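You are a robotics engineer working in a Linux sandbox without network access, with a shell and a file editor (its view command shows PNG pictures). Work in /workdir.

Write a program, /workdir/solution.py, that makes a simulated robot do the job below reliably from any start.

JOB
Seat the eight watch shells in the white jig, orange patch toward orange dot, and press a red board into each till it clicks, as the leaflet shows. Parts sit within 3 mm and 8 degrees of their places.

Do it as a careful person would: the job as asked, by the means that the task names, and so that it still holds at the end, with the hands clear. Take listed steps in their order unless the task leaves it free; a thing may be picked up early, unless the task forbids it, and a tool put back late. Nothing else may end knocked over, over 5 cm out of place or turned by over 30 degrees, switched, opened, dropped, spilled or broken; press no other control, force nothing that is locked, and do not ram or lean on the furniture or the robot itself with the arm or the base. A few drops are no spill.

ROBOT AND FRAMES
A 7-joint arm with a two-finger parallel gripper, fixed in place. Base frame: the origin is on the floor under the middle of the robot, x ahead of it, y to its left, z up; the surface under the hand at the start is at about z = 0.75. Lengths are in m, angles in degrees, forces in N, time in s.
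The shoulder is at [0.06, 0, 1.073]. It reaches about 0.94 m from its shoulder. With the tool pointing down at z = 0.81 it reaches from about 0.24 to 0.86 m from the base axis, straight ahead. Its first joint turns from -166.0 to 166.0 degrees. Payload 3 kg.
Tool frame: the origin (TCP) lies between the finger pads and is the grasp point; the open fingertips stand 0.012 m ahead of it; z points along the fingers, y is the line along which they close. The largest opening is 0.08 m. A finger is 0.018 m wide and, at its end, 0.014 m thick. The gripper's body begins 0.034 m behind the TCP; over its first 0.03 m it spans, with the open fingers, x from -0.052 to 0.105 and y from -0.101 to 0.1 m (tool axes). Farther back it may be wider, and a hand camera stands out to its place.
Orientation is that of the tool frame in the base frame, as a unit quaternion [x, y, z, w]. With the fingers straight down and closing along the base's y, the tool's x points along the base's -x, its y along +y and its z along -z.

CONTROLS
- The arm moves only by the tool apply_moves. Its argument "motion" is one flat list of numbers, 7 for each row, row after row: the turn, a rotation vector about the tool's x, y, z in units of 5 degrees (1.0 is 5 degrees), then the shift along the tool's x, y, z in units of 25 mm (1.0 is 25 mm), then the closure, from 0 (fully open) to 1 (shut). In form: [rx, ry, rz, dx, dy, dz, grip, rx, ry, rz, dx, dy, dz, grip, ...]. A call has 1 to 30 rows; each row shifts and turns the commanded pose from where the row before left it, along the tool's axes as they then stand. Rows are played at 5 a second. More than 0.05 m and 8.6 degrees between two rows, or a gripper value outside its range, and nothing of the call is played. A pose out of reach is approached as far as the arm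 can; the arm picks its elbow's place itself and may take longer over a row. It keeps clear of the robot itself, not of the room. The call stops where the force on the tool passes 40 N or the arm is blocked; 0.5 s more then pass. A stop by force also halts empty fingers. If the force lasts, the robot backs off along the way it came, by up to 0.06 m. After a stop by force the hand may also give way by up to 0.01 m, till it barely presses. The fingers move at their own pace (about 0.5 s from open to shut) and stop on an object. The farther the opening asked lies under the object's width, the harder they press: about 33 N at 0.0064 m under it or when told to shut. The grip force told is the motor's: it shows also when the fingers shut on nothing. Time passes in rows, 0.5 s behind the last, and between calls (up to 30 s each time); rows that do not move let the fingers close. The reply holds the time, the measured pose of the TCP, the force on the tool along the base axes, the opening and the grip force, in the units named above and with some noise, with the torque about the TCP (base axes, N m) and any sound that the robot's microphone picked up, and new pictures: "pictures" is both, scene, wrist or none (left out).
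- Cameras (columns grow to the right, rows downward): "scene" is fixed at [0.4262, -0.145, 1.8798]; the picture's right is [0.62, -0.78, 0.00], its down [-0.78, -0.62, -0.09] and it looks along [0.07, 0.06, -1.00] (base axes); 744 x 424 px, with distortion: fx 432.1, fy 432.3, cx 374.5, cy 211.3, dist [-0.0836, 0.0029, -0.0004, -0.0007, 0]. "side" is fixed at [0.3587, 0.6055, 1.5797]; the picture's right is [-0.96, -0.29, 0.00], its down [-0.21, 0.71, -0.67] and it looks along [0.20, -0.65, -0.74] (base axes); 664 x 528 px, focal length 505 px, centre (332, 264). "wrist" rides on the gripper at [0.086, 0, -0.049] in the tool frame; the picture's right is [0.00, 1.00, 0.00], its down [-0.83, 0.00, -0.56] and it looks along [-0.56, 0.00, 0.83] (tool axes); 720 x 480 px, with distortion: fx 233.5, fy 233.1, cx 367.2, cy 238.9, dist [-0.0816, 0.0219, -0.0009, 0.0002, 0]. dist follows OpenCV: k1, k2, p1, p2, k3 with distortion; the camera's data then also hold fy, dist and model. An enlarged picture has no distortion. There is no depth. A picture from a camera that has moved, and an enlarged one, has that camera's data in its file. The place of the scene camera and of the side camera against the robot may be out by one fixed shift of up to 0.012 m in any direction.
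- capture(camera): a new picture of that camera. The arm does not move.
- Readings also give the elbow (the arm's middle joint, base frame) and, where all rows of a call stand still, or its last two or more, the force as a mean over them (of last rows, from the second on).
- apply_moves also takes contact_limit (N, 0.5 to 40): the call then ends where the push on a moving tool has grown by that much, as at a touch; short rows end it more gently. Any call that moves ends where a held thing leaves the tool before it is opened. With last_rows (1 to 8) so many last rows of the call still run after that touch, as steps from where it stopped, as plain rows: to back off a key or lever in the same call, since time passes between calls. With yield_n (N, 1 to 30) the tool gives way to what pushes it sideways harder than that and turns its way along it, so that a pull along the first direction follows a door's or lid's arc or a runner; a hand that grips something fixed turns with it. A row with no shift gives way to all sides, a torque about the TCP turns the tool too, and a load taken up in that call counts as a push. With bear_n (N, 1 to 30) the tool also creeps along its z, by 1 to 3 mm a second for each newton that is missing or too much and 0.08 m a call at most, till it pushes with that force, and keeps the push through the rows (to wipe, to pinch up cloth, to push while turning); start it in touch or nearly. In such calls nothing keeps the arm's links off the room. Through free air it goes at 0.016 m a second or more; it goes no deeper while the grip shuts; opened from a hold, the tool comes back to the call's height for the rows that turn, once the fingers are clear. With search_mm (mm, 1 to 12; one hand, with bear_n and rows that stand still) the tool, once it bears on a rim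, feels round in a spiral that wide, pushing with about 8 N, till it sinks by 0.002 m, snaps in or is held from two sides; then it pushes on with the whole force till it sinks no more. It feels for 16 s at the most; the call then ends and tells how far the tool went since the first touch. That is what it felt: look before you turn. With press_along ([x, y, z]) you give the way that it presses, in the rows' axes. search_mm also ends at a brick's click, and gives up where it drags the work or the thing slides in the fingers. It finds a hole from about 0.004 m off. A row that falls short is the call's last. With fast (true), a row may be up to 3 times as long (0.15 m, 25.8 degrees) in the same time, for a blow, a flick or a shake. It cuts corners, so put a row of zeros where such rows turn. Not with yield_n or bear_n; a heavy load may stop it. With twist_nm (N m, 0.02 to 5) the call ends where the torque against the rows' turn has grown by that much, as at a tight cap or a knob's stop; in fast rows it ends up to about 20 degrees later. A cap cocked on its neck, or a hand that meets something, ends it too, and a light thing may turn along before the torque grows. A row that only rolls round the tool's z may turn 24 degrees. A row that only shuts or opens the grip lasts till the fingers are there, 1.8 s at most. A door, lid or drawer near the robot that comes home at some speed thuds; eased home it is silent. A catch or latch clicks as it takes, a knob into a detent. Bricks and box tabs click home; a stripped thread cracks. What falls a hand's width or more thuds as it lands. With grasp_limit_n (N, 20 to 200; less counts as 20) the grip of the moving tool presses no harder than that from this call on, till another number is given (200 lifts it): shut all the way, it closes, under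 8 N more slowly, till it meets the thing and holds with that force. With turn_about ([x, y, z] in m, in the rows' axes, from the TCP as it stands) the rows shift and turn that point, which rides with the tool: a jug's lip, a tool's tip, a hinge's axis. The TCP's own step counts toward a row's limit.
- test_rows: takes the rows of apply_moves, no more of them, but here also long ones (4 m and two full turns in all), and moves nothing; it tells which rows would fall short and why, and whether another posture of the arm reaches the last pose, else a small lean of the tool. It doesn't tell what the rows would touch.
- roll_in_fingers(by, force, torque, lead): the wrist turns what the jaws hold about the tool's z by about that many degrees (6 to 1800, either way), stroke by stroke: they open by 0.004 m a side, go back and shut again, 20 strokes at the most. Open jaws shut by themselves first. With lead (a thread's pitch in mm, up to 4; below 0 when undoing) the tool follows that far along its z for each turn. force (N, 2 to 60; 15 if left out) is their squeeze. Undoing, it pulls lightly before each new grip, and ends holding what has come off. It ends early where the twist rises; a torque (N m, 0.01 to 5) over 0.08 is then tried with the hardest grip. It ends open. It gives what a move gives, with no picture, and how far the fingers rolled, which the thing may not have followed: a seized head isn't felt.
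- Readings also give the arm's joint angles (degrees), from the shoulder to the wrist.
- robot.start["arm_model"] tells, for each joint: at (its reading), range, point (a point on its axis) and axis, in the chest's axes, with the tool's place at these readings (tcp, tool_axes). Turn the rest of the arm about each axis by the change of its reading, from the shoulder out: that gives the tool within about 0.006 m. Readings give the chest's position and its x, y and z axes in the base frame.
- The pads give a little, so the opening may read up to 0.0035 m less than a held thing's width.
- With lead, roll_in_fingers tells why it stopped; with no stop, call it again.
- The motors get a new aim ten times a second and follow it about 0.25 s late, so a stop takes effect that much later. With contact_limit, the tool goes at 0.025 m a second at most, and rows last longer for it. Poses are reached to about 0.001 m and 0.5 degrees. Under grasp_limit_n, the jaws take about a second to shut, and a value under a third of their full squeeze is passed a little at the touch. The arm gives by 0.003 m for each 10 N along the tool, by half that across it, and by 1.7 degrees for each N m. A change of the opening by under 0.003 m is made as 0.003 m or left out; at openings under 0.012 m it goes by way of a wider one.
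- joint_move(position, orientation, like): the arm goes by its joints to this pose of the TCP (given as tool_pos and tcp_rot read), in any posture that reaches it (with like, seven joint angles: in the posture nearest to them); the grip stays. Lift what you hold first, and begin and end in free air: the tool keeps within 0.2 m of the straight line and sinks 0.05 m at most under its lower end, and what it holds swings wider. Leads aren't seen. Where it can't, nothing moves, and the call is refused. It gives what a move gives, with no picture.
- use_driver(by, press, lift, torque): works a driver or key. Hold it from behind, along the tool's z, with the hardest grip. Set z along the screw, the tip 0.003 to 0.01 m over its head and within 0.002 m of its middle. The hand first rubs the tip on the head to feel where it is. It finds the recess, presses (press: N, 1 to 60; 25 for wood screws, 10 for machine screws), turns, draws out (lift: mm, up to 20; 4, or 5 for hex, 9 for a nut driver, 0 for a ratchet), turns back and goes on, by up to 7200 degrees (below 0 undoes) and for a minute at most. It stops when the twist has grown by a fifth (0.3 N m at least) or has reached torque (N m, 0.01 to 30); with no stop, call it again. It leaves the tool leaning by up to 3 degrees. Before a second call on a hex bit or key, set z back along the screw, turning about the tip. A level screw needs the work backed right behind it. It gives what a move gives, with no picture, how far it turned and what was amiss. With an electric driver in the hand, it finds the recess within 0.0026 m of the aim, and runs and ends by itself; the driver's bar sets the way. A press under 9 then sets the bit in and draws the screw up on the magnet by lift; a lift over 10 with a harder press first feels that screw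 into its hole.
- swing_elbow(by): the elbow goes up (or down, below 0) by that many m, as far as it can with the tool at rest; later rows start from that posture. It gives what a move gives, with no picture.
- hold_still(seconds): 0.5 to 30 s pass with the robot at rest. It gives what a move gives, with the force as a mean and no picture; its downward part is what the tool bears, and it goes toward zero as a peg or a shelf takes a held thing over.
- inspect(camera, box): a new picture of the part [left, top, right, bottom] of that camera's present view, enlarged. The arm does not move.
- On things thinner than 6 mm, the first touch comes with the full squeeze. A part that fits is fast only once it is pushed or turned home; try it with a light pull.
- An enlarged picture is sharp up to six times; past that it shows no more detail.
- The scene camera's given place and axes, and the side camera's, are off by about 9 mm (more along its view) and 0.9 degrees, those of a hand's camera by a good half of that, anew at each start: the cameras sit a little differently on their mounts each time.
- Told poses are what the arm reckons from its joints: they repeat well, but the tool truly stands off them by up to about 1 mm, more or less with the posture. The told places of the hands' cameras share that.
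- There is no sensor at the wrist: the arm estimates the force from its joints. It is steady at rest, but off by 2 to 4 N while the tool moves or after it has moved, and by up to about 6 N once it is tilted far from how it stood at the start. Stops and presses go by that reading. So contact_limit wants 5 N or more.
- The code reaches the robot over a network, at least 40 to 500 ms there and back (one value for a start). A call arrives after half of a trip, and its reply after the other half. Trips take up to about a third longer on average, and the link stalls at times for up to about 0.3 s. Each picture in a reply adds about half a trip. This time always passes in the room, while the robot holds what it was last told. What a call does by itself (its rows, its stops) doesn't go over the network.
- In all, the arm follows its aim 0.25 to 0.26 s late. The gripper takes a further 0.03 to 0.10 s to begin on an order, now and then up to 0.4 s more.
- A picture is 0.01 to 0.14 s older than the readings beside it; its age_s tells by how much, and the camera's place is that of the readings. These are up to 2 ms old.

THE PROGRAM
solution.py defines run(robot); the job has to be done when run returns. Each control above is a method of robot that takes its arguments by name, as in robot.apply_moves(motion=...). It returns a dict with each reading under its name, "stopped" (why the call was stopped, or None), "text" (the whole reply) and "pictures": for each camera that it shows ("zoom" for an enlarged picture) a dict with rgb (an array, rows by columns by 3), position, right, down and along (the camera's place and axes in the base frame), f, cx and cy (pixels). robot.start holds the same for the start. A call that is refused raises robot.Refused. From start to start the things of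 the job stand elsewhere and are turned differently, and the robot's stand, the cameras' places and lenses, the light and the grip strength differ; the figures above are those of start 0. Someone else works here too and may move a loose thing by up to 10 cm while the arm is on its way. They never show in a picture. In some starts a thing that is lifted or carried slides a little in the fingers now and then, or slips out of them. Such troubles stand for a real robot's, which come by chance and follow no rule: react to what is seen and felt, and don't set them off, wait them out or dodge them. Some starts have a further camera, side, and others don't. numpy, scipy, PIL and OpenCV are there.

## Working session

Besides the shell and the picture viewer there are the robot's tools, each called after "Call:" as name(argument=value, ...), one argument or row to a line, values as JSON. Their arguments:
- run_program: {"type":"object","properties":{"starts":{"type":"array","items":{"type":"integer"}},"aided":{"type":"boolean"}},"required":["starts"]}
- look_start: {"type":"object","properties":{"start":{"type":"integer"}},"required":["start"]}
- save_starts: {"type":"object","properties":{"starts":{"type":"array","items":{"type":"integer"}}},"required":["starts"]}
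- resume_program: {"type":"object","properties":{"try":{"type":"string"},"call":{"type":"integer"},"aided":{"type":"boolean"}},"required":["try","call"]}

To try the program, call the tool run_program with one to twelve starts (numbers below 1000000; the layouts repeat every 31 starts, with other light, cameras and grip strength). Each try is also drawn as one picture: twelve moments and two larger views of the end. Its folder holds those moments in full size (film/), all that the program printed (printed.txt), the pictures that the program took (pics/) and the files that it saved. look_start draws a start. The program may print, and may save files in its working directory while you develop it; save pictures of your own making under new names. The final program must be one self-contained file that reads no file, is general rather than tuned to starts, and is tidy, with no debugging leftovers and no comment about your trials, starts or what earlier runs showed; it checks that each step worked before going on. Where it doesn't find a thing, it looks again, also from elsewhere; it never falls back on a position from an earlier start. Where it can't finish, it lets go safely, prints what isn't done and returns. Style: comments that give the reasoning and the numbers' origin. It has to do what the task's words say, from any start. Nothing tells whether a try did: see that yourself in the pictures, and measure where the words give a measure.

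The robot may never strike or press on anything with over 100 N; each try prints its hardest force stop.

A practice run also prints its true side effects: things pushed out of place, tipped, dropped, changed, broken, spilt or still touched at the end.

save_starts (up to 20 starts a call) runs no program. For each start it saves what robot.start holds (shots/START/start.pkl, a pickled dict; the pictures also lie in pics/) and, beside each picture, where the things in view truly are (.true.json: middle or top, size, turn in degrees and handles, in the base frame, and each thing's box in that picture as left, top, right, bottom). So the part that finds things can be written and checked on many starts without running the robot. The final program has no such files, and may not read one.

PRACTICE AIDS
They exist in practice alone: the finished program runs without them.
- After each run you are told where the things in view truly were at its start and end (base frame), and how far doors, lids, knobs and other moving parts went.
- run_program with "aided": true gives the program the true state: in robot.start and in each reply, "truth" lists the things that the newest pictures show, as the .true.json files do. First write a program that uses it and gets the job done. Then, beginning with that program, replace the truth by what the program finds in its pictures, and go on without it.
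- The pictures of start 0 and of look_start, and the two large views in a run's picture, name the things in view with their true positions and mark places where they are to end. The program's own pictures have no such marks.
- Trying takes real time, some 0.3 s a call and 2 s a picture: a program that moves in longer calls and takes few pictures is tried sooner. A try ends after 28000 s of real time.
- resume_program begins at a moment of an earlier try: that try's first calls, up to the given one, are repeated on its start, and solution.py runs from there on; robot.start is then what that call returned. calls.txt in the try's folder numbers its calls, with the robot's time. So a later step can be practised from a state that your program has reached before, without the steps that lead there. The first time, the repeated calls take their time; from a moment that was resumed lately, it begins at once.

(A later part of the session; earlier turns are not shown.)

```bash
cd /workdir && ls && wc -l src/*.py && cat src/c_place.py
```

```text
dev
mk.sh
pics
runs
shots
solution.py
src
src_011
src_027
start0
  414 src/a_vision.py
  222 src/b_arm.py
  350 src/c_place.py
  494 src/d_job.py
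 1480 total


# ---------------------------------------------------------------- the jig

# The jig's frame lies on its plate amid the nests; x points away from the dots, and y away
# from the robot. The nests are listed as they are filled: the far row first.
PLATE, NEST_FLOOR = 12 * MM, 4 * MM  # Heights over the table and over the plate.
NESTS = [shift(x * MM, y * MM, NEST_FLOOR) for y in (35, -35) for x in (-105, -35, 35, 105)]
DOTS = np.array([nest[:3, 3] - (29 * MM, 0, NEST_FLOOR) for nest in NESTS])
DOT_SIZE = 7 * MM


def spot_jig(view):
    """The rough pose of the jig in a picture, or None. Any two orange spots 70 mm apart are
    tried as neighbours in a row; the white plate and the dark round it settle which they are."""
    masks = colours(view.rgb)
    spots = [view.on_plane([blob.mean(axis=0)], TABLE_Z + PLATE)[0]
             for blob in blobs(masks["orange"], 3)[:60]]
    plate = lattice(np.linspace(-142, 142, 20), (-75, -64, 0, 64), [0])
    beyond = lattice((-172, -160, 160, 172), (-70, -50, -30, 30, 50, 70), [0])
    best, least = None, 14  # Out of 18: eight dots, and ten for the plate.
    for a, b in permutations(spots, 2):
        if abs(norm(b - a) - 0.07) > 0.005:
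            continue
        for first in DOTS:
            frame = shift(*a) @ spin("z", heading(b - a)) @ shift(*-first)
            gaps = norm(carry(frame, DOTS)[:, None] - spots, axis=2).min(axis=1)
            inner, outer = (sample(np.float32(masks["pale"]), view.project(carry(frame, points))[None])
                            for points in (plate, beyond))
            score = np.sum(ramp(1 - (gaps / 0.015) ** 2)) + 10 * (inner.mean() - outer.mean())
            if score > least:
                best, least = frame, score
    return best


def measure_dots(view, jig):
    """Each dot that is seen whole, as its number and the pixel of its middle."""
    grid = np.dstack(np.meshgrid(*[np.arange(-16, 16, 0.25) * MM] * 2, [0.0]))
    eye, found = (inv(jig) @ view.pose)[:3, 3], []
    for number, place in enumerate(DOTS):
        points = carry(jig, place + grid)
        # Seen flatly from +x, a dot lies partly behind its nest.
        if eye[0] - place[0] > 0.6 * eye[2] or not view.shows(points).all():
            continue
        r, g, b = np.moveaxis(sample(view.rgb, view.project(points)), -1, 0)
        glow = np.where(g > b, r - b, 0)
        glow -= np.median(glow)
        for blob in blobs(glow > max(0.5 * glow.max(), 20), 200):
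            patch = points[blob[:, 1], blob[:, 0]]
            short, long = 4 * np.sqrt(np.linalg.eigvalsh(np.cov(patch[:, :2].T)))
            if short > 0.9 * long and abs(long / DOT_SIZE - 1) < 0.15:
                found.append((number, view.project(patch.mean(axis=0))))
    return found


def dot_misses(view, jig, dots):
    """How far (mm, across the line of sight) measured dots lie from where they should."""
    places = carry(jig, DOTS)
    return np.ravel([(view.project(places[number]) - pixel) / view.scale(places[number]) / MM
                     for number, pixel in dots])


def calibrate(views, jig):
    """The camera's correction and the jig's pose that agree best with the dots in all views."""
    sights = [(view, measure_dots(view, jig)) for view in views]

    def unpack(x):
        return (nudge(np.r_[np.radians(x[:3]), x[3:6] * MM]),
                jig @ shift(*x[6:9] * MM) @ spin("z", x[9]))

    def misses(x):
        correction, frame = unpack(x)
        for view in views:
            view.pose = view.told @ correction
        # The last term leans on the table's told height, which the views fix least well.
        return np.concatenate([dot_misses(view, frame, dots) for view, dots in sights]
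                              + [x * 0.01, [(frame[2, 3] - PLATE - TABLE_Z) / MM]])

    fit = least_squares(misses, np.zeros(10), loss="soft_l1", f_scale=0.3)
    if sum(len(dots) >= 2 for _, dots in sights) < 4 or np.median(abs(fit.fun)) > 0.4:
        raise Trouble("the camera can't be calibrated on the dots")
    return unpack(fit.x)


SKIRT = BOARD.edges[BOARD.edges[:, 9] == OUTLINE, :3] * MM  # Points round a board's outline.


def inside_floors(points):
    """How far points in the jig's frame lie within the outline of a nest's floor. The floors
    are 45.6 x 39.6 mm, so the gaps between them are 1.2 mm narrower than a board."""
    x, y = abs(abs(abs(points[..., 0]) - 0.07) - 0.035), abs(abs(points[..., 1]) - 0.035)
    return np.minimum(22.8 * MM - x, 19.8 * MM - y)


def ways_out(frame):
    """Ways to free a board that is wedged under a nest's floor, the likeliest first; none if
    it lies free. Each is a list of strokes: force, turn (rotation vector) and length."""
    skirt, motor = carry(frame, SKIRT), carry(frame, [BOARD.motor])[0]
    if not np.any((inside_floors(skirt) > -0.5 * MM) & (skirt[:, 2] < 2.5 * MM)):
        return []
    push, lift = 18, 10 * UP  # About what the pads hold without creeping.
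    line_up = -wrapped(4 * heading(frame[:3, 0])) / 4
    lined_up, ways = levelled(frame) @ spin("z", line_up), []

    # Where there is room close by, it is pushed and turned into that.
    moves, turns = lattice(range(-8, 9), range(-8, 9), [0]), np.arange(-20, 21, 2)
    goals = (pose(place=moves)[:, None] @ levelled(frame) @ spin("z", turns)).reshape(-1, 4, 4)
    goals = goals[inside_floors(carry(goals, SKIRT)).max(axis=1) < -1.5 * MM]
    if len(goals):
        goal = goals[np.argmin(norm(carry(goals, SKIRT) - skirt, axis=(1, 2)))]
        move = (goal - levelled(frame))[:3] @ (*BOARD.grip_at, 1)
        turn = wrapped(heading(goal[:3, 0]) - heading(frame[:3, 0]))
        ways.append([(push * unit((goal - frame)[:3, 3]), turn * UP, norm(move) + 3 * MM)])

    # In a gap it is lined up and pushed toward its lower side, so that the higher one comes
    # out. That side is tipped up, to 26 degrees for the guides' sake, and leads the way out.
    across = max(np.eye(3)[:2], key=lambda axis: sum(
        inside_floors(carry(lined_up, SKIRT) + side * axis).max() for side in (-5 * MM, 5 * MM)))
    low = across * np.copysign(1, across @ frame[:3, 2])
    ways.append([(push * low * (tilt(frame) < 5), line_up * UP, 0.02),
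                 (lift, ramp(26 - tilt(frame)) * np.cross(UP, low), 0.02),
                 ((lift - push * low) / 2, 0 * UP, 0.006)])

    # A motor on a floor tilts the board by 5.7 degrees, unless its own edge is caught under
    # that floor. Then nothing helps but to slide the motor off, lengthwise.
    if inside_floors(motor) > -3 * MM and tilt(frame) < 4.6:
        moves = np.outer(np.arange(-60, 61) * MM, lined_up[:3, 0])
        move = min(moves[inside_floors(motor + moves) < -9 * MM], key=norm)
        ways.insert(0, [(push * unit(move), line_up * UP, norm(move))])
    return ways


# ---------------------------------------------------------------- the table

FINGER_ROW = 300  # The open fingers fill the wrist picture from here down.


@dataclass(eq=False)
class Part:
    kind: Kind
    pose: np.ndarray
    nest: int = None  # Where it sits; None while it is loose.
    clicked: bool = False

    @property
    def place(self):
        return self.pose[:3, 3]

    @property
    def body(self):
        return carry(self.pose, self.kind.body)


class Terrain:
    """The heights of jig, tray, mat and leaflet, on a 1 mm grid in the jig's frame."""
    MIDDLE = np.array([800, 600])
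    RESTS = lattice((-102, -34, 34, 102), (-47, 47), [12])  # The white blocks on the mat.

    def __init__(self, jig, views=()):
        self.jig, self.table = jig, jig[2, 3] - PLATE
        self.heights = np.full(2 * self.MIDDLE[::-1], self.table, np.float32)
        self.block(jig, 0, -4, 300, 160, 0)
        self.block(jig, 0, -4, 344, 26, -2)  # Tabs and bolts.
        for nest in NESTS:
            self.block(jig @ nest, 0, 0, 45, 39, 0)
            for x, y in product((-1, 1), repeat=2):  # Corner guides.
                self.block(jig @ nest, 18.2 * x, 18.2 * y, 8.5, 2.5, 3.5)
                self.block(jig @ nest, 21.2 * x, 15 * y, 2.5, 9, 3.5)
        self.blue, self.leaflet = [], None
        for view in views:
            masks = colours(cv2.GaussianBlur(view.rgb, (0, 0), 0.7))
            self.add_blue_things(view, masks)
            if self.leaflet is None:
                self.add_leaflet(view, masks)

    def cells(self, points):
        cells = np.round(carry(inv(self.jig), points)[..., :2] / MM).astype(np.int32) + self.MIDDLE
        return np.clip(cells, 0, 2 * self.MIDDLE - 1).astype(np.int32)

    def under(self, points, heights=None):
        cells = self.cells(points)
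        return (self.heights if heights is None else heights)[cells[..., 1], cells[..., 0]]

    def block(self, frame, x, y, length, width, top):
        """Add a box, given in mm in a level frame."""
        corners = carry(frame, lattice((x - length / 2, x + length / 2),
                                       (y - width / 2, y + width / 2), [top]))[[0, 1, 3, 2]]
        layer = cv2.fillConvexPoly(np.zeros_like(self.heights), self.cells(corners), corners[0, 2])
        np.maximum(self.heights, layer, out=self.heights)

    def add_blue_things(self, view, masks):
        """Tray and mat are both 280 x 200 mm; the mat is told by its rests."""
        for blob in blobs(masks["blue"][:FINGER_ROW + 20], 3000):
            outline = cv2.convexHull(blob.astype(np.int32))[:, 0]
            for top in (4, 25):  # The outline is the mat's top or the tray's rim.
                flat = view.on_plane(outline, self.table + top * MM)[:, :2]
                middle, sides, turn = cv2.minAreaRect(np.float32(flat))
                frame = shift(*middle, self.table) @ spin("z", turn + 90 * (sides[1] > sides[0]))
                rests = carry(frame, np.vstack([self.RESTS + (0, y * MM, 0) for y in (-16, 0, 16)]))
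                is_mat = sample(np.float32(masks["pale"]), view.project(rests)[None]).mean() > 0.6
                if (is_mat != (top == 4) or np.any(abs(np.sort(sides) - (0.2, 0.28)) > 0.015)
                        or any(apart(frame, other)[0] < 0.15 for other in self.blue)):
                    continue
                self.blue.append(frame)
                self.block(frame, 0, 0, 280, 200, 4)
                if is_mat:
                    for x, y, z in self.RESTS / MM:
                        self.block(frame, x, y, 14, 44, z)
                else:
                    for side in (-1, 1):
                        self.block(frame, 133 * side, 0, 16, 202, 25)
                        self.block(frame, 0, 93 * side, 282, 16, 25)

    def add_leaflet(self, view, masks):
        """The leaflet is the wide, pale thing behind the jig. Its foot is 420 mm long, and it
        rises by 265 mm over 146."""
        pixels = np.argwhere(masks["pale"][:FINGER_ROW])[:, ::-1]
        local = carry(inv(self.jig), view.on_plane(pixels, self.table))
        behind = np.zeros(masks["pale"].shape, bool)
        # The jig ends 76 mm behind its middle, the table 400 behind and 600 beside it.
        behind[pixels[:, 1], pixels[:, 0]] = (abs(local[:, 1] - 0.22) < 0.125) & (abs(local[:, 0]) < 0.5)
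        for blob in blobs(behind, 1000):
            points = view.on_plane(blob, self.table)
            left, right = (points[np.argmax(points @ self.jig[:3, :3] @ (side, -2, 0))] for side in (-1, 1))
            if abs(norm(right - left) - 0.42) < 0.06:
                frame = shift(*(left + right) / 2) @ spin("z", heading(right - left))
                width = 430 + abs(norm(right - left) / MM - 420)
                for y in range(0, 160, 4):
                    self.block(frame, 0, y, width, 4, min(8 + y * 265 / 146, 270))
                self.leaflet = carry(frame, np.vstack([lattice((-215, 215), [0], [0]),
                                                       lattice((215, -215), [146], [265])]))
                return

    def with_parts(self, parts):
        heights = self.heights.copy()
        brush = lattice((-1, 0, 1), (-1, 0, 1), [0])
        for part in parts:
            points = (part.body[:, None] + brush).reshape(-1, 3)
            cells = self.cells(points)
            np.maximum.at(heights, (cells[:, 1], cells[:, 0]), points[:, 2])
        return heights

    def table_mask(self, view):
        """Where a picture shows the table and what lies on it, less the leaflet and its drawings."""
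        mask = np.zeros(view.rgb.shape[:2], np.float32)
        table = blobs(colours(view.rgb)["table"][:FINGER_ROW], 3000)
        if table:
            cv2.fillConvexPoly(mask, cv2.convexHull(np.vstack(table).astype(np.int32)), 1)
        if self.leaflet is not None:
            rim = np.linspace(self.leaflet, np.roll(self.leaflet, -1, axis=0), 12, axis=1)
            cv2.fillPoly(mask, [view.project(rim.reshape(-1, 3)).astype(np.int32)], 0)
        return mask

    def sightings(self, view):
        """What might be parts, as kind and place. They are sought in a top view with 2 mm cells:
        a board is a red patch, a shell a grey one with a dark wall about 17 mm from its middle."""
        across = (np.arange(-half, half, 2) * MM for half in self.MIDDLE)
        grid = carry(self.jig, np.dstack(np.meshgrid(*across, [6 * MM - PLATE])))
        pixels = view.project(grid)
        allowed = ((sample(self.table_mask(view), pixels) > 0.5) & view.shows(grid)
                   & (angle(view.pose[:3, 3] - grid, UP) < 52))
        top = sample(cv2.GaussianBlur(view.rgb, (0, 0), 0.6), pixels)
        masks, brightness = colours(top), top.max(axis=2)
        dark = brightness < 0.7 * cv2.morphologyEx(brightness, cv2.MORPH_CLOSE, np.ones((11, 11)))
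        ring = np.float32(abs(norm(np.indices((25, 25)) - 12, axis=0) - 8.5) < 0.5)
        wall = cv2.filter2D(cv2.dilate(np.float32(dark), np.ones((3, 3))), -1, ring / ring.sum())
        red, grey = (cv2.GaussianBlur(np.float32(masks[name]), (0, 0), size)
                     for name, size in (("red", 5), ("pale", 3)))
        found = []
        # The limits lie midway between what parts score (over 0.3 and 0.6) and other things.
        for kind, score, least in ((BOARD, red, 0.17), (SHELL, grey * wall ** 2, 0.45)):
            for column, row in peaks(score * allowed, 15, least, 16):
                point = grid[row, column]
                # What lies on the jig seems farther off than it is.
                raised = view.on_plane([pixels[row, column]], point[2] + PLATE + NEST_FLOOR)[0]
                on_jig = np.all(abs(carry(inv(self.jig), [raised])[0, :2]) < (0.145, 0.075))
                found.append((kind, raised if on_jig else point))
        return found

    def crowding(self, points, heights):
        """A cost for how little room these points have sideways; infinite where they touch.
        Heights are known to about 1.5 mm, so that much is let pass."""
        near = points[points[:, 2] < self.table + 0.28]
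        ring = carry(spin("z", np.arange(0, 360, 45)), [(MM, 0, 0)])
        for room, cost in ((0, np.inf), (1, 110), (2, 45), (3, 15), (4.5, 5), (7, 2)):
            if np.any(self.under(near + room * ring, heights) > near[:, 2] + 1.5 * MM):
                return cost
        return 0


# ---------------------------------------------------------------- grips

@dataclass(eq=False)
class Grip:
    tool: np.ndarray  # In the part's frame.
    held: np.ndarray  # The part in the tool's frame, once the jaws have squared it up.
    opening: float
    width: float
    cost: float


def make_grip(kind, square, width, pitch, roll, twist):
    """The grip that is turned so from the square one, or None if the fingers can't take it.
    A pitch (above 0 it lifts the camera) keeps the pads flat on the part; a roll or twist is
    for parts that can't be taken otherwise, and turns them as the jaws shut."""
    back = spin("y", pitch) @ shift(z=-kind.grip_depth)
    tool, squared = square @ spin("z", twist) @ spin("x", roll) @ back, square @ back
    lowest = kind.grip_at[2] + kind.grip_depth - TIP
    rise = shift(z=ramp(lowest - carry(squared, finger_points(width))[:, 2].min()))
    tool, squared = rise @ tool, rise @ squared
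    x, y, z = carry(inv(tool), kind.handle).T
    between = (abs(x) < 9 * MM) & (z < TIP - MM)
    if not between.any():
        return None
    bite = TIP - z[between].min()
    opening = 2 * (abs(y[(abs(x) < 10 * MM) & (z < TIP + MM)]).max() + kind.play)
    x, y, z = carry(inv(tool), kind.body).T
    struck = (abs(x) < 10 * MM) & (abs(abs(y) - opening / 2 - 7 * MM) < 8 * MM) & (z < TIP)
    if bite < 4.5 * MM or struck.any() or carry(squared, HAND_POINTS)[:, 2].min() < 3 * MM:
        return None
    cost = (0.4 * abs(pitch - kind.pitch) + 1.2 * ramp(pitch - 26) + 2.5 * ramp(-pitch)
            + 2.5 * abs(roll) + 1.5 * abs(twist) + 20 * (roll != 0 or twist != 0))
    return Grip(tool, inv(squared), opening, width, cost)


def all_grips(kind):
    grips = []
    for (axis, width, cost), side in product(kind.grips, (1, -1)):
        y = side * np.array(axis, float)
        z = unit(y[2] * y - UP)
        square = pose(np.column_stack([np.cross(y, z), y, z]), kind.grip_at)
        for turns in product(range(-18, 52, 6), (-16, -8, 0, 8, 16), (-24, -12, 0, 12, 24)):
            grip = make_grip(kind, square, width, *turns)
            if grip:
                grip.cost += cost + kind.side_cost * (square[1, 0] > 0)
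                grips.append(grip)
    return grips


def cheapest(costs, further_cost):
    """The index with the least sum of both costs, and that sum. The further cost is slow to
    reckon, so it is asked for only while it can matter."""
    best, least = None, np.inf
    for index in np.argsort(costs):
        if costs[index] >= least:
            break
        total = costs[index] + further_cost(index)
        if total < least:
            best, least = index, total
    return best, least
```

```bash
cd /workdir && cat src/d_job.py
```

```text
# ---------------------------------------------------------------- the job

HOVER = 55 * MM   # From this far back the camera sees a part whole, past the fingertips.
LET_GO = 11 * MM  # Opened by this, the fingers clear a nest's floor, 7.6 mm wider than a shell.


def hand_points(opening, kind=None, held=None):
    """Points on the hand and on what it holds, in the tool's frame."""
    load = [carry(held, kind.body)] if kind else []
    return np.vstack([HAND_POINTS, finger_points(opening)] + load)


class Job:
    def __init__(self, robot):
        self.robot, self.arm = robot, Arm(robot)
        self.grips = {kind: all_grips(kind) for kind in (SHELL, BOARD)}
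        self.jig = self.terrain = None
        self.home = self.arm.tool
        self.parts = []           # All that are known, but for the one in the hand.
        self.load = None          # The part in the hand, posed in the tool's frame.
        self.failed_grips = []    # Tool poses that were tried in vain.
        self.stuck = []           # Places of parts that can't be got loose.
        self.surveys = 0
        self.surveyed = False     # Whether the loose parts lie where they were last seen.

    # ------------------------------------------------------------ getting about

    def hand(self):
        load = (self.load.kind, self.load.pose) if self.load else ()
        return hand_points(self.arm.opening, *load)

    def heights(self, without=None):
        return self.terrain.with_parts([part for part in self.parts if part is not without])

    def travel(self, goal):
        """Go up, across and down to a pose. The way is kept low, so that a part that slips
        falls only a few cm, but over anything loose, which may have been moved."""
        arm, points = self.arm, self.hand()
        heights = cv2.dilate(np.maximum(self.heights(), self.terrain.table + 0.04), np.ones((21, 21)))
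        straight = arm.route(goal)
        swell, routes = np.sin(np.linspace(0, np.pi, len(straight)))[:, None], []
        sideways = unit(np.cross(UP, straight[:, :3, 3] - SHOULDER))
        # A bow gets round the leaflet or the robot's base; a lean keeps the wrist bent in a turn.
        for bow, lean in product((0, -0.06, 0.06, -0.14, 0.14), (0, 20)):
            turns = Rotation.from_rotvec(lean * swell * sideways, degrees=True).as_matrix()
            route = twist_evenly(pose(turns @ straight[:, :3, :3],
                                      straight[:, :3, 3] + bow * swell * self.jig[:3, 1]))
            swept = carry(route, points)
            lifts = (self.terrain.under(swept, heights) - swept[..., 2]).max(axis=1) + 0.008
            route[:, 2, 3] = np.maximum(route[:, 2, 3], (route[:, 2, 3] + lifts).max())
            cost = (300 * abs(bow) + 0.2 * lean + 600 * ramp(lifts.max())
                    + np.minimum(strain(route), 2000).mean())
            routes.append((cost, list(route)))
        route = min(routes, key=lambda entry: entry[0])[1]
        arm.run_through([route[0], *route, route[-1], goal])  # Doubled, corners aren't cut.
        arm.raise_elbow()

    def rise(self, by=0.045):
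        self.arm.move(shift(z=by) @ self.arm.tool)

    # ------------------------------------------------------------ looking

    def find_jig(self):
        """Find the jig, first toward the table's middle as the scene camera shows it, and
        calibrate the wrist camera on it."""
        arm = self.arm
        scene = View(self.robot.capture(camera="scene")["pictures"]["scene"])
        table = blobs(colours(scene.rgb)["table"], 3000)
        middle = np.median(scene.on_plane(np.vstack(table)[::20], TABLE_Z), axis=0) if table \
            else arm.tool[:3, 3]
        for turn, reach in ((0, 0.53), (0, 0.44), (25, 0.5), (-25, 0.5), (50, 0.5), (-50, 0.5)):
            goal = (shift(*SHOULDER[:2]) @ spin("z", heading(middle - SHOULDER) + turn)
                    @ shift(reach, 0, TABLE_Z + 0.24) @ DOWN)
            arm.run_through(twist_evenly(arm.route(goal)))
            jig = spot_jig(arm.picture())
            if jig is not None:
                break
        else:
            raise Trouble("the jig isn't to be seen")
        self.jig, self.terrain = jig, Terrain(jig)
        # Turns about the vertical show the camera's sideways error, leans its error in height.
        views = []
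        for yaw, pitch, roll, height in ((90, 0, 18, 0.11), (90, 0, -18, 0.11), (180, 25, 0, 0.13),
                                         (170, 0, 0, 0.13), (90, 0, 0, 0.11), (10, 25, 0, 0.13),
                                         (0, 0, 0, 0.07)):
            self.travel(jig @ shift(z=height) @ spin("z", yaw) @ DOWN @ spin("y", pitch) @ spin("x", roll))
            views.append(arm.picture())
        arm.correction, self.jig = calibrate(views, jig)
        self.terrain = Terrain(self.jig)
        self.home = self.jig @ shift(0, -0.1, 0.3) @ spin("z", 90) @ DOWN

    def look_at(self, kind, point, tries=2):
        """The pose of a part of this kind near a point, from close by, or None. Glare or a
        battery may hide it, so each further try is from another side."""
        tools = np.concatenate([shift(*point) @ spin("z", np.arange(0, 360, 15)) @ DOWN @ shift(x, 0, -z)
                                for x, z in ((0, 0.12), (0.07, 0.13), (0.15, 0.2))])
        heights, points = self.heights(), self.hand()
        costs = (strain(tools) + 300 * norm(tools[:, :3, 3] - point, axis=1)
                 + 0.05 * angle(tools[:, :3, 0], self.arm.tool[:3, 0]))
        fits = [(FAIR_FIT, None)]
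        for _ in range(tries):
            index, _ = cheapest(
                costs, lambda i: 20 * self.terrain.crowding(carry(tools[i], points), heights))
            if index is None:
                break
            self.travel(tools[index])
            fits.append(search(self.arm.close_up(point, 0.04), kind, point, 0.025))
            if fits[-1][0] > GOOD_FIT:
                break
            costs += 100 * (angle(tools[:, :3, 0], tools[index, :3, 0]) < 80)
        return best_fit(fits)[1]

    def survey(self):
        """Map the table from above, and look closely at all that may be a loose part."""
        self.arm.open(FULL_OPENING)
        # The fingers pass over the leaflet's top. Each survey is from somewhat other places.
        aside, back = ((0, 0.1), (0.05, 0.15), (-0.05, 0.06))[self.surveys % 3]
        self.surveys += 1
        views = []
        for x in (0, -0.3, 0.3):
            self.travel(self.jig @ shift(x + aside, -back, 0.36) @ spin("z", 90) @ DOWN)
            views.append(self.arm.picture())
        self.terrain = Terrain(self.jig, views)
        self.parts = [part for part in self.parts if part.nest is not None]
        # Of several sightings of one thing, that from the nearest camera is kept.
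        sightings = sorted(((norm(point - view.pose[:3, 3]), kind, point) for view in views
                            for kind, point in self.terrain.sightings(view)), key=lambda s: s[0])
        waiting = []
        for _, kind, point in sightings:
            if not any(kind is other and norm(point - place) < 0.022 for other, place in waiting):
                waiting.append((kind, point))
        while waiting:
            # Boards come first, since their dark pieces may have been taken for shells.
            waiting.sort(key=lambda s: (s[0] is SHELL, norm(s[1] - self.arm.tool[:3, 3])))
            kind, point = waiting.pop(0)
            known = any(norm(part.body - point, axis=1).min() < 0.01 if kind is SHELL
                        else part.kind is BOARD and norm((part.place - point)[:2]) < 0.018
                        for part in self.parts)
            if not known and sum(part.kind is kind for part in self.parts) < len(NESTS):
                self.note(kind, self.look_at(kind, point))
        self.surveyed = True

    def note(self, kind, frame):
        """Enter a part that was seen at this pose, if any; gives its entry."""
        if frame is None:
            return None
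        part = next((part for part in self.parts
                     if part.kind is kind and apart(part.pose, frame)[0] < 0.01), None)
        if part is None:
            part = Part(kind, frame)
            self.parts.append(part)
        if not part.clicked:  # Lifting a board that has clicked would take its shell along.
            part.pose = frame
            part.nest = next((nest for nest in range(len(NESTS)) if self.sits(kind, frame, nest)), None)
        return part

    def sits(self, kind, frame, nest):
        """Whether a part at this pose is down in that nest. The limits are its play there and
        the error of measuring; on a guide or a rim it would be 3.5 mm higher or tilted."""
        local = inv(self.jig @ NESTS[nest] @ shift(z=kind.seat_z)) @ frame
        return (norm(local[:2, 3]) < 2.5 * MM and abs(local[2, 3]) < 1.8 * MM
                and tilt(local) < 3.5 and abs(heading(local[:3, 0])) < 7)

    def seated(self, kind, nest):
        return next((part for part in self.parts if part.kind is kind and part.nest == nest), None)

    def look_again(self, kind, guess, within=0.012):
        """The pose of a part that is in view from where the hand is, or None."""
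        return locate(self.arm.close_up(guess[:3, 3], 0.02 + within), kind, guess, within)

    def look_for(self, kind, guess):
        """The same, but going to look from other sides if need be."""
        frame = self.look_again(kind, guess)
        return self.look_at(kind, guess[:3, 3], tries=3) if frame is None else frame

    def check_load(self):
        """Measure how the part lies in the fingers; tells whether it was seen."""
        if not self.arm.holding:
            raise Trouble(f"the {self.load.kind.name} slipped out of the fingers")
        frame = self.look_again(self.load.kind, self.arm.tool @ self.load.pose, 0.015)
        if frame is not None:
            self.load.pose = inv(self.arm.tool) @ frame
        return frame is not None

    # ------------------------------------------------------------ taking and putting down

    def best_grip(self, part):
        """The best grip on a part as it lies, and its cost."""
        grips, heights = self.grips[part.kind], self.heights(without=part)
        tools = part.pose @ np.array([grip.tool for grip in grips])
        costs = (np.array([grip.cost for grip in grips]) + 0.2 * (180 - tilt(tools))
                 + 0.05 * angle(tools[:, :3, 0], self.arm.tool[:3, 0])
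                 + np.maximum(strain(tools), strain(tools @ shift(z=-HOVER))))
        for failed in self.failed_grips:
            costs += 35 * ((norm(tools[:, :3, 3] - failed[:3, 3], axis=1) < 0.012)
                           & (norm(tools[:, :3, :3] - failed[:3, :3], axis=(1, 2)) < 0.4))
        way_in = pose(place=np.outer((0, -0.012, -HOVER), UP))
        index, cost = cheapest(costs, lambda i: self.terrain.crowding(
            carry(tools[i] @ way_in, hand_points(grips[i].opening)).reshape(-1, 3), heights))
        # Lifting it would throw over a part that leans on it, so that one should go first.
        for other in self.parts:
            if other is not part and norm(other.place - part.place) < 0.07:
                gaps = other.body[:, None] - part.body
                over = gaps[norm(gaps[..., :2], axis=2) < 3 * MM, 2]
                cost += 300 * (len(over) > 0 and over.mean() > 0)
        return (None if index is None else grips[index]), cost

    def grasp(self, part):
        """Look at a part once more from just above it, and shut the fingers on it."""
        arm, (grip, _) = self.arm, self.best_grip(part)
        for _ in range(3):
            if grip is None:
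                break
            arm.open(grip.opening)
            self.failed_grips.append(part.pose @ grip.tool)  # Struck off again if it works.
            self.travel(part.pose @ grip.tool @ shift(z=-HOVER))
            self.failed_grips.pop()
            frame = self.look_for(part.kind, part.pose)
            if frame is None or apart(frame, part.pose)[0] > 6 * MM:
                raise Trouble(f"the {part.kind.name} is no longer where it was")
            part.pose = frame
            grip, _ = self.best_grip(part)
            if grip and apart(arm.tool, part.pose @ grip.tool)[1] < 15:
                break
        if grip is None:
            raise Trouble(f"no grip reaches the {part.kind.name} at {part.place.round(2)}")
        tool = part.pose @ grip.tool
        self.failed_grips.append(tool)
        if abs(arm.opening - grip.opening) > MM:
            arm.open(grip.opening)
        distance, turn = apart(arm.tool, tool @ shift(z=-HOVER))
        if distance > 6 * MM or turn > 4:
            self.travel(tool @ shift(z=-HOVER))
        arm.move(tool @ shift(z=-0.02))
        if arm.feel(tool) > 3 * MM:
            raise Trouble(f"the hand touched something on its way to the {part.kind.name}")
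        arm.open(0)
        if not arm.holding or abs(arm.opening - grip.width) > 3 * MM:
            arm.open(grip.opening)
            raise Trouble(f"the fingers didn't get hold of the {part.kind.name}")
        self.failed_grips.pop()
        self.parts.remove(part)
        self.load = Part(part.kind, grip.held)

    def pick(self, parts):
        """Take the easiest of these parts and lift it. A board that is wedged between the nests
        is eased out, with a new look and a new grip after each try."""
        arm, futile = self.arm, 0
        part = min(parts, key=lambda part: self.best_grip(part)[1])
        for _ in range(8):
            self.grasp(part)
            ways = ways_out(inv(self.jig) @ part.pose) if part.kind is BOARD else []
            if ways:
                arm.open(0, force=200)
                for force, turn, length in ways[futile % len(ways)]:
                    arm.ease(self.jig[:3, :3] @ force, self.jig[:3, :3] @ turn, length)
            if arm.feel(shift(z=0.012) @ arm.tool, force=14) < 3 * MM and arm.holding:
                return self.rise(0.021)
            before, part = part.body, self.leave()
            futile += norm(part.body - before, axis=1).max() < 2 * MM
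            if futile > 3:
                break
        self.stuck.append(part.place)
        raise Trouble(f"the {part.kind.name} at {part.place.round(2)} is stuck")

    def release(self):
        """Let go and draw back; gives the pose that the part should have."""
        frame = self.arm.tool @ self.load.pose
        self.arm.open(self.arm.opening + LET_GO)
        self.load = None
        self.arm.move(self.arm.tool @ shift(z=-0.015), step=4 * MM)
        self.arm.move(self.arm.aim @ shift(z=0.015 - HOVER))
        return frame

    def leave(self):
        """Let go of the part and see how it lies; gives its entry."""
        kind = self.load.kind
        part = self.note(kind, self.look_for(kind, self.release()))
        if part is None:
            raise Trouble(f"the {kind.name} isn't where it was let go")
        return part

    def set_aside(self):
        """Put the part in the hand on a free spot of the table, where it is easy to take."""
        kind, terrain, heights = self.load.kind, self.terrain, self.heights()
        free = cv2.distanceTransform(np.uint8(heights < terrain.table + MM), cv2.DIST_L2, 5) * MM
        # The table reaches 350 mm in front of the jig and 550 to its sides.
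        spots = carry(self.jig, lattice(range(-420, 421, 20), range(-280, 101, 20), [-PLATE / MM]))
        spots = spots[terrain.under(spots, free) > 0.052]
        frames = (pose(self.jig[:3, :3], spots)[:, None] @ spin("z", np.arange(0, 360, 45))).reshape(-1, 4, 4)
        tools, next_tools = frames @ inv(self.load.pose), frames @ shift(*kind.grip_at) @ DOWN
        costs = strain(tools) + 3 * strain(next_tools) + 0.02 * angle(frames[:, :3, 0], self.jig[:3, 0])
        costs += 40 * sum(norm(frames[:, :3, 3] - end[:3, 3], axis=1) for end in (self.jig, self.arm.tool))
        points, next_points = self.hand(), hand_points(0.04) - (0, 0, kind.grip_depth)
        index, _ = cheapest(costs, lambda i: 5 * terrain.crowding(
            np.vstack([carry(tools[i], points), carry(next_tools[i], next_points)]) + 4 * MM * UP, heights))
        if index is None:
            raise Trouble(f"there is no spot to put the {kind.name} down")
        self.travel(shift(z=0.03) @ tools[index])
        self.check_load()
        self.arm.move(shift(z=0.012) @ frames[index] @ inv(self.load.pose))
        self.arm.feel(frames[index] @ inv(self.load.pose), MM)
        return self.leave()

    # ------------------------------------------------------------ assembling

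    def fits_as_held(self, nest, slack=0):
        """Whether the part can go in as it is held: the hand about upright and clear of
        everything, its fingers in the gaps of the nest, its camera high enough to see in."""
        kind = self.load.kind
        tool = NESTS[nest] @ shift(z=kind.seat_z) @ inv(self.load.pose)
        return (abs(angle(tool[:3, 1], np.array(kind.grips[0][0])) - 90) > 78 - slack
                and tilt(tool) > 150 - slack and angle(tool[:3, 0], UP) < 98 + slack
                and np.isfinite(strain(self.jig @ tool) + self.terrain.crowding(
                    carry(self.jig @ tool, hand_points(self.arm.opening + LET_GO)), self.heights())))

    def find_seat(self, kind, nest):
        """Where the part has to go, measured in the posture that will put it there: the arm's
        errors of up to 1 mm change with its posture, and the fits have no more play than that."""
        seat = self.jig @ NESTS[nest]
        # Up and back, so that the part in the hand doesn't hide its seat.
        tool = seat @ inv(self.load.pose)
        self.travel(pose(place=0.055 * UP - 0.022 * unit(tool[:3, 0] * (1, 1, 0))) @ tool)
        if kind is SHELL:
            view = self.arm.picture()
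            floor = sample(view.rgb, view.project(carry(seat, lattice(range(-16, 13, 2), range(-14, 15, 2), [0])))[None])
            if np.mean(colours(floor)["pale"] & (floor[..., 1] > 0.5 * floor[..., 1].max())) < 0.9:
                raise Trouble("something lies in the nest")
            dots = [(n, pixel) for n, pixel in measure_dots(view, self.jig)
                    if norm(DOTS[n] - DOTS[nest]) < 0.11]
            # The pull toward no shift is a dot's error, 0.15 mm, over the arm's, 0.6 mm.
            fit = least_squares(lambda x: np.r_[dot_misses(view, shift(*x * MM) @ self.jig, dots), x / 4],
                                np.zeros(3))
            return shift(*fit.x * MM) @ seat
        shell = self.seated(SHELL, nest)
        frame = self.look_again(SHELL, shell.pose, 0.008)
        if frame is None or not self.sits(SHELL, frame, nest):
            shell.nest = None
            raise Trouble("the shell isn't free in its nest")
        return levelled(frame) @ shift(z=CATCHES)

    def put_in(self, nest):
        """Lower the part in the hand into its nest and let go of it there."""
        arm, kind = self.arm, self.load.kind
        arm.clicked = False  # A light catch may already click as the board is set down.
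        for _ in range(5):
            seat = self.find_seat(kind, nest)
            arm.move(shift(z=0.013) @ seat @ inv(self.load.pose))
            if not (self.check_load() and self.fits_as_held(nest, slack=6)):
                break
            # Rims and guides stand 4 mm over the seat. Each row scatters anew, so the part is
            # lined up just above them and goes down in one; on a rim that makes 13 N at most.
            goal = seat @ inv(self.load.pose)
            arm.settle(shift(z=5.7 * MM) @ goal)
            arm.follow([shift(z=0.2 * MM) @ goal] * 2, pressing=True)
            self.check_load()
            local = inv(seat) @ arm.tool @ self.load.pose
            if arm.clicked or (local[2, 3] < 1.3 * MM and tilt(local) < 3):
                part = self.note(kind, self.look_again(kind, self.release(), 0.008))
                if part is None or part.nest != nest:
                    raise Trouble(f"the {kind.name} didn't stay in its seat")
                return
            arm.move(shift(z=0.008) @ arm.tool, step=2 * MM)
        raise Trouble(f"the {kind.name} doesn't go in as it is held")

    def press(self, board):
        """Press a board with the shut fingers until it clicks."""
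        arm = self.arm
        # The shut fingertips are 26 x 18 mm and only fit lengthwise into the shell.
        on_top = shift(z=BOARD_TOP + TIP) @ spin("z", 90) @ DOWN
        self.travel(shift(z=0.045) @ levelled(board.pose) @ on_top)
        arm.open(0)
        nest, frame = board.nest, self.look_again(BOARD, board.pose, 0.008)
        if frame is None or not self.sits(BOARD, frame, nest):
            board.nest = None
            raise Trouble("the board doesn't lie in its shell")
        touch = levelled(frame) @ on_top
        arm.move(shift(z=0.005) @ touch)
        idle = arm.reading["ft_force"][2]
        # The arm gives by 1 mm for 2 to 3 N. Push fits take up to 25 N; it stops itself at 40.
        for depth in np.arange(2, 20, 1.5) * MM:
            free = arm.follow(line(arm.aim, shift(z=-depth) @ touch, 1.6 * MM), pressing=True)
            if arm.clicked or not free or arm.reading["ft_force"][2] - idle > 33:
                break
        board.clicked, arm.clicked = arm.clicked, False
        arm.move(shift(z=0.03) @ touch, step=6 * MM)
        if not board.clicked:
            raise Trouble("the board didn't click")

    def loose(self, kind=None):
        return [part for part in self.parts if part.nest is None and kind in (None, part.kind)
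                and not self.stuck_near(part.place, 0.008)]

    def stuck_near(self, point, within):
        return any(norm(place - point) < within for place in self.stuck)

    def in_the_way(self):
        """Loose parts on the plate, or where the last batteries and the fingers stand out over it."""
        return [part for part in self.loose() if np.any(np.all(
            abs(carry(inv(self.jig), part.body)[:, :2] - (0.008, 0)) < (0.142, 0.076), axis=1))]

    def is_done(self, kind, nest):
        part = self.seated(kind, nest)
        return part is not None and (kind is SHELL or part.clicked)

    def is_due(self, kind, nest):
        return (not self.is_done(kind, nest) and (kind is SHELL or self.seated(SHELL, nest))
                and not self.stuck_near((self.jig @ NESTS[nest])[:3, 3], 0.05))

    def fill(self, kind, nest):
        """Get a part of this kind into that nest; a board is also pressed home."""
        if not self.surveyed:
            self.survey()
        for _ in range(len(self.in_the_way())):
            self.pick(self.in_the_way())
            self.check_load()
            self.set_aside()
        if not self.seated(kind, nest):
            choice = self.loose(kind)
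            if not choice:
                raise Trouble(f"no loose {kind.name} is to be seen")
            for _ in range(3):
                self.pick(choice)
                if self.check_load() and self.fits_as_held(nest):
                    break
                choice = [self.set_aside()]
            else:
                raise Trouble(f"the {kind.name} can't be held as it has to go in")
            self.put_in(nest)
        if kind is BOARD:
            self.press(self.seated(BOARD, nest))

    def check_nests(self):
        """Look at each finished module once more."""
        for board in [part for part in self.parts if part.clicked]:
            frame = self.look_at(BOARD, board.place, tries=3)
            if frame is None or not self.sits(BOARD, frame, board.nest):
                self.parts.remove(board)
                raise Trouble("a board has left its seat")

    def free_hand(self):
        """After a mishap: put down what is held, and draw the hand back."""
        arm = self.arm
        try:
            twist = arm.reading["joint angles"][6] + 45
            if abs(twist) > 160:  # At its end, the last joint bars any other move.
                arm.move(arm.tool @ spin("z", -twist / 4))
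            self.rise(0.03)
            arm.raise_elbow()
            if abs(arm.reading["joint angles"][4]) > 110 or arm.reading["joint angles"][5] < 3:
                arm.unwind(self.home)  # The wrist has flipped over.
            if self.load and arm.holding:
                self.check_load()
                self.set_aside()
        except (Trouble, self.robot.Refused) as trouble:
            print(f"While freeing the hand: {trouble}.")
            if self.load and arm.holding:  # Down where it is, until it touches.
                arm.feel(shift(z=self.terrain.table - arm.tool[2, 3]) @ arm.tool, force=6)
                arm.open(arm.opening + 8 * MM)
                arm.follow(line(arm.aim, arm.aim @ shift(z=-HOVER), 5 * MM))
        self.load = None

    def work(self):
        """Go through the leaflet's steps; gives those that are left."""
        steps = [(SHELL, 0), (BOARD, 0), *product((SHELL, BOARD), range(1, len(NESTS)))]
        failures, calibrated = Counter(), False
        while sum(failures.values()) < 30:
            step = None
            try:
                if not calibrated:
                    self.find_jig()
                    calibrated = True
                step = next((step for step in steps if self.is_due(*step) and failures[step] < 6), None)
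                if step is None:
                    self.check_nests()
                    self.travel(self.home)
                    break
                self.fill(*step)
            except (Trouble, self.robot.Refused) as trouble:
                print(f"Trouble: {trouble}.")
                failures[step] += 1
                self.surveyed = False
                self.free_hand()
        return [step for step in steps if not self.is_done(*step)]


def run(robot):
    left = Job(robot).work()
    if left:
        print("Not done:", ", ".join(f"{kind.name} in nest {nest + 1}" for kind, nest in left))
    else:
        print("All eight shells are seated, and each board has clicked home.")
```

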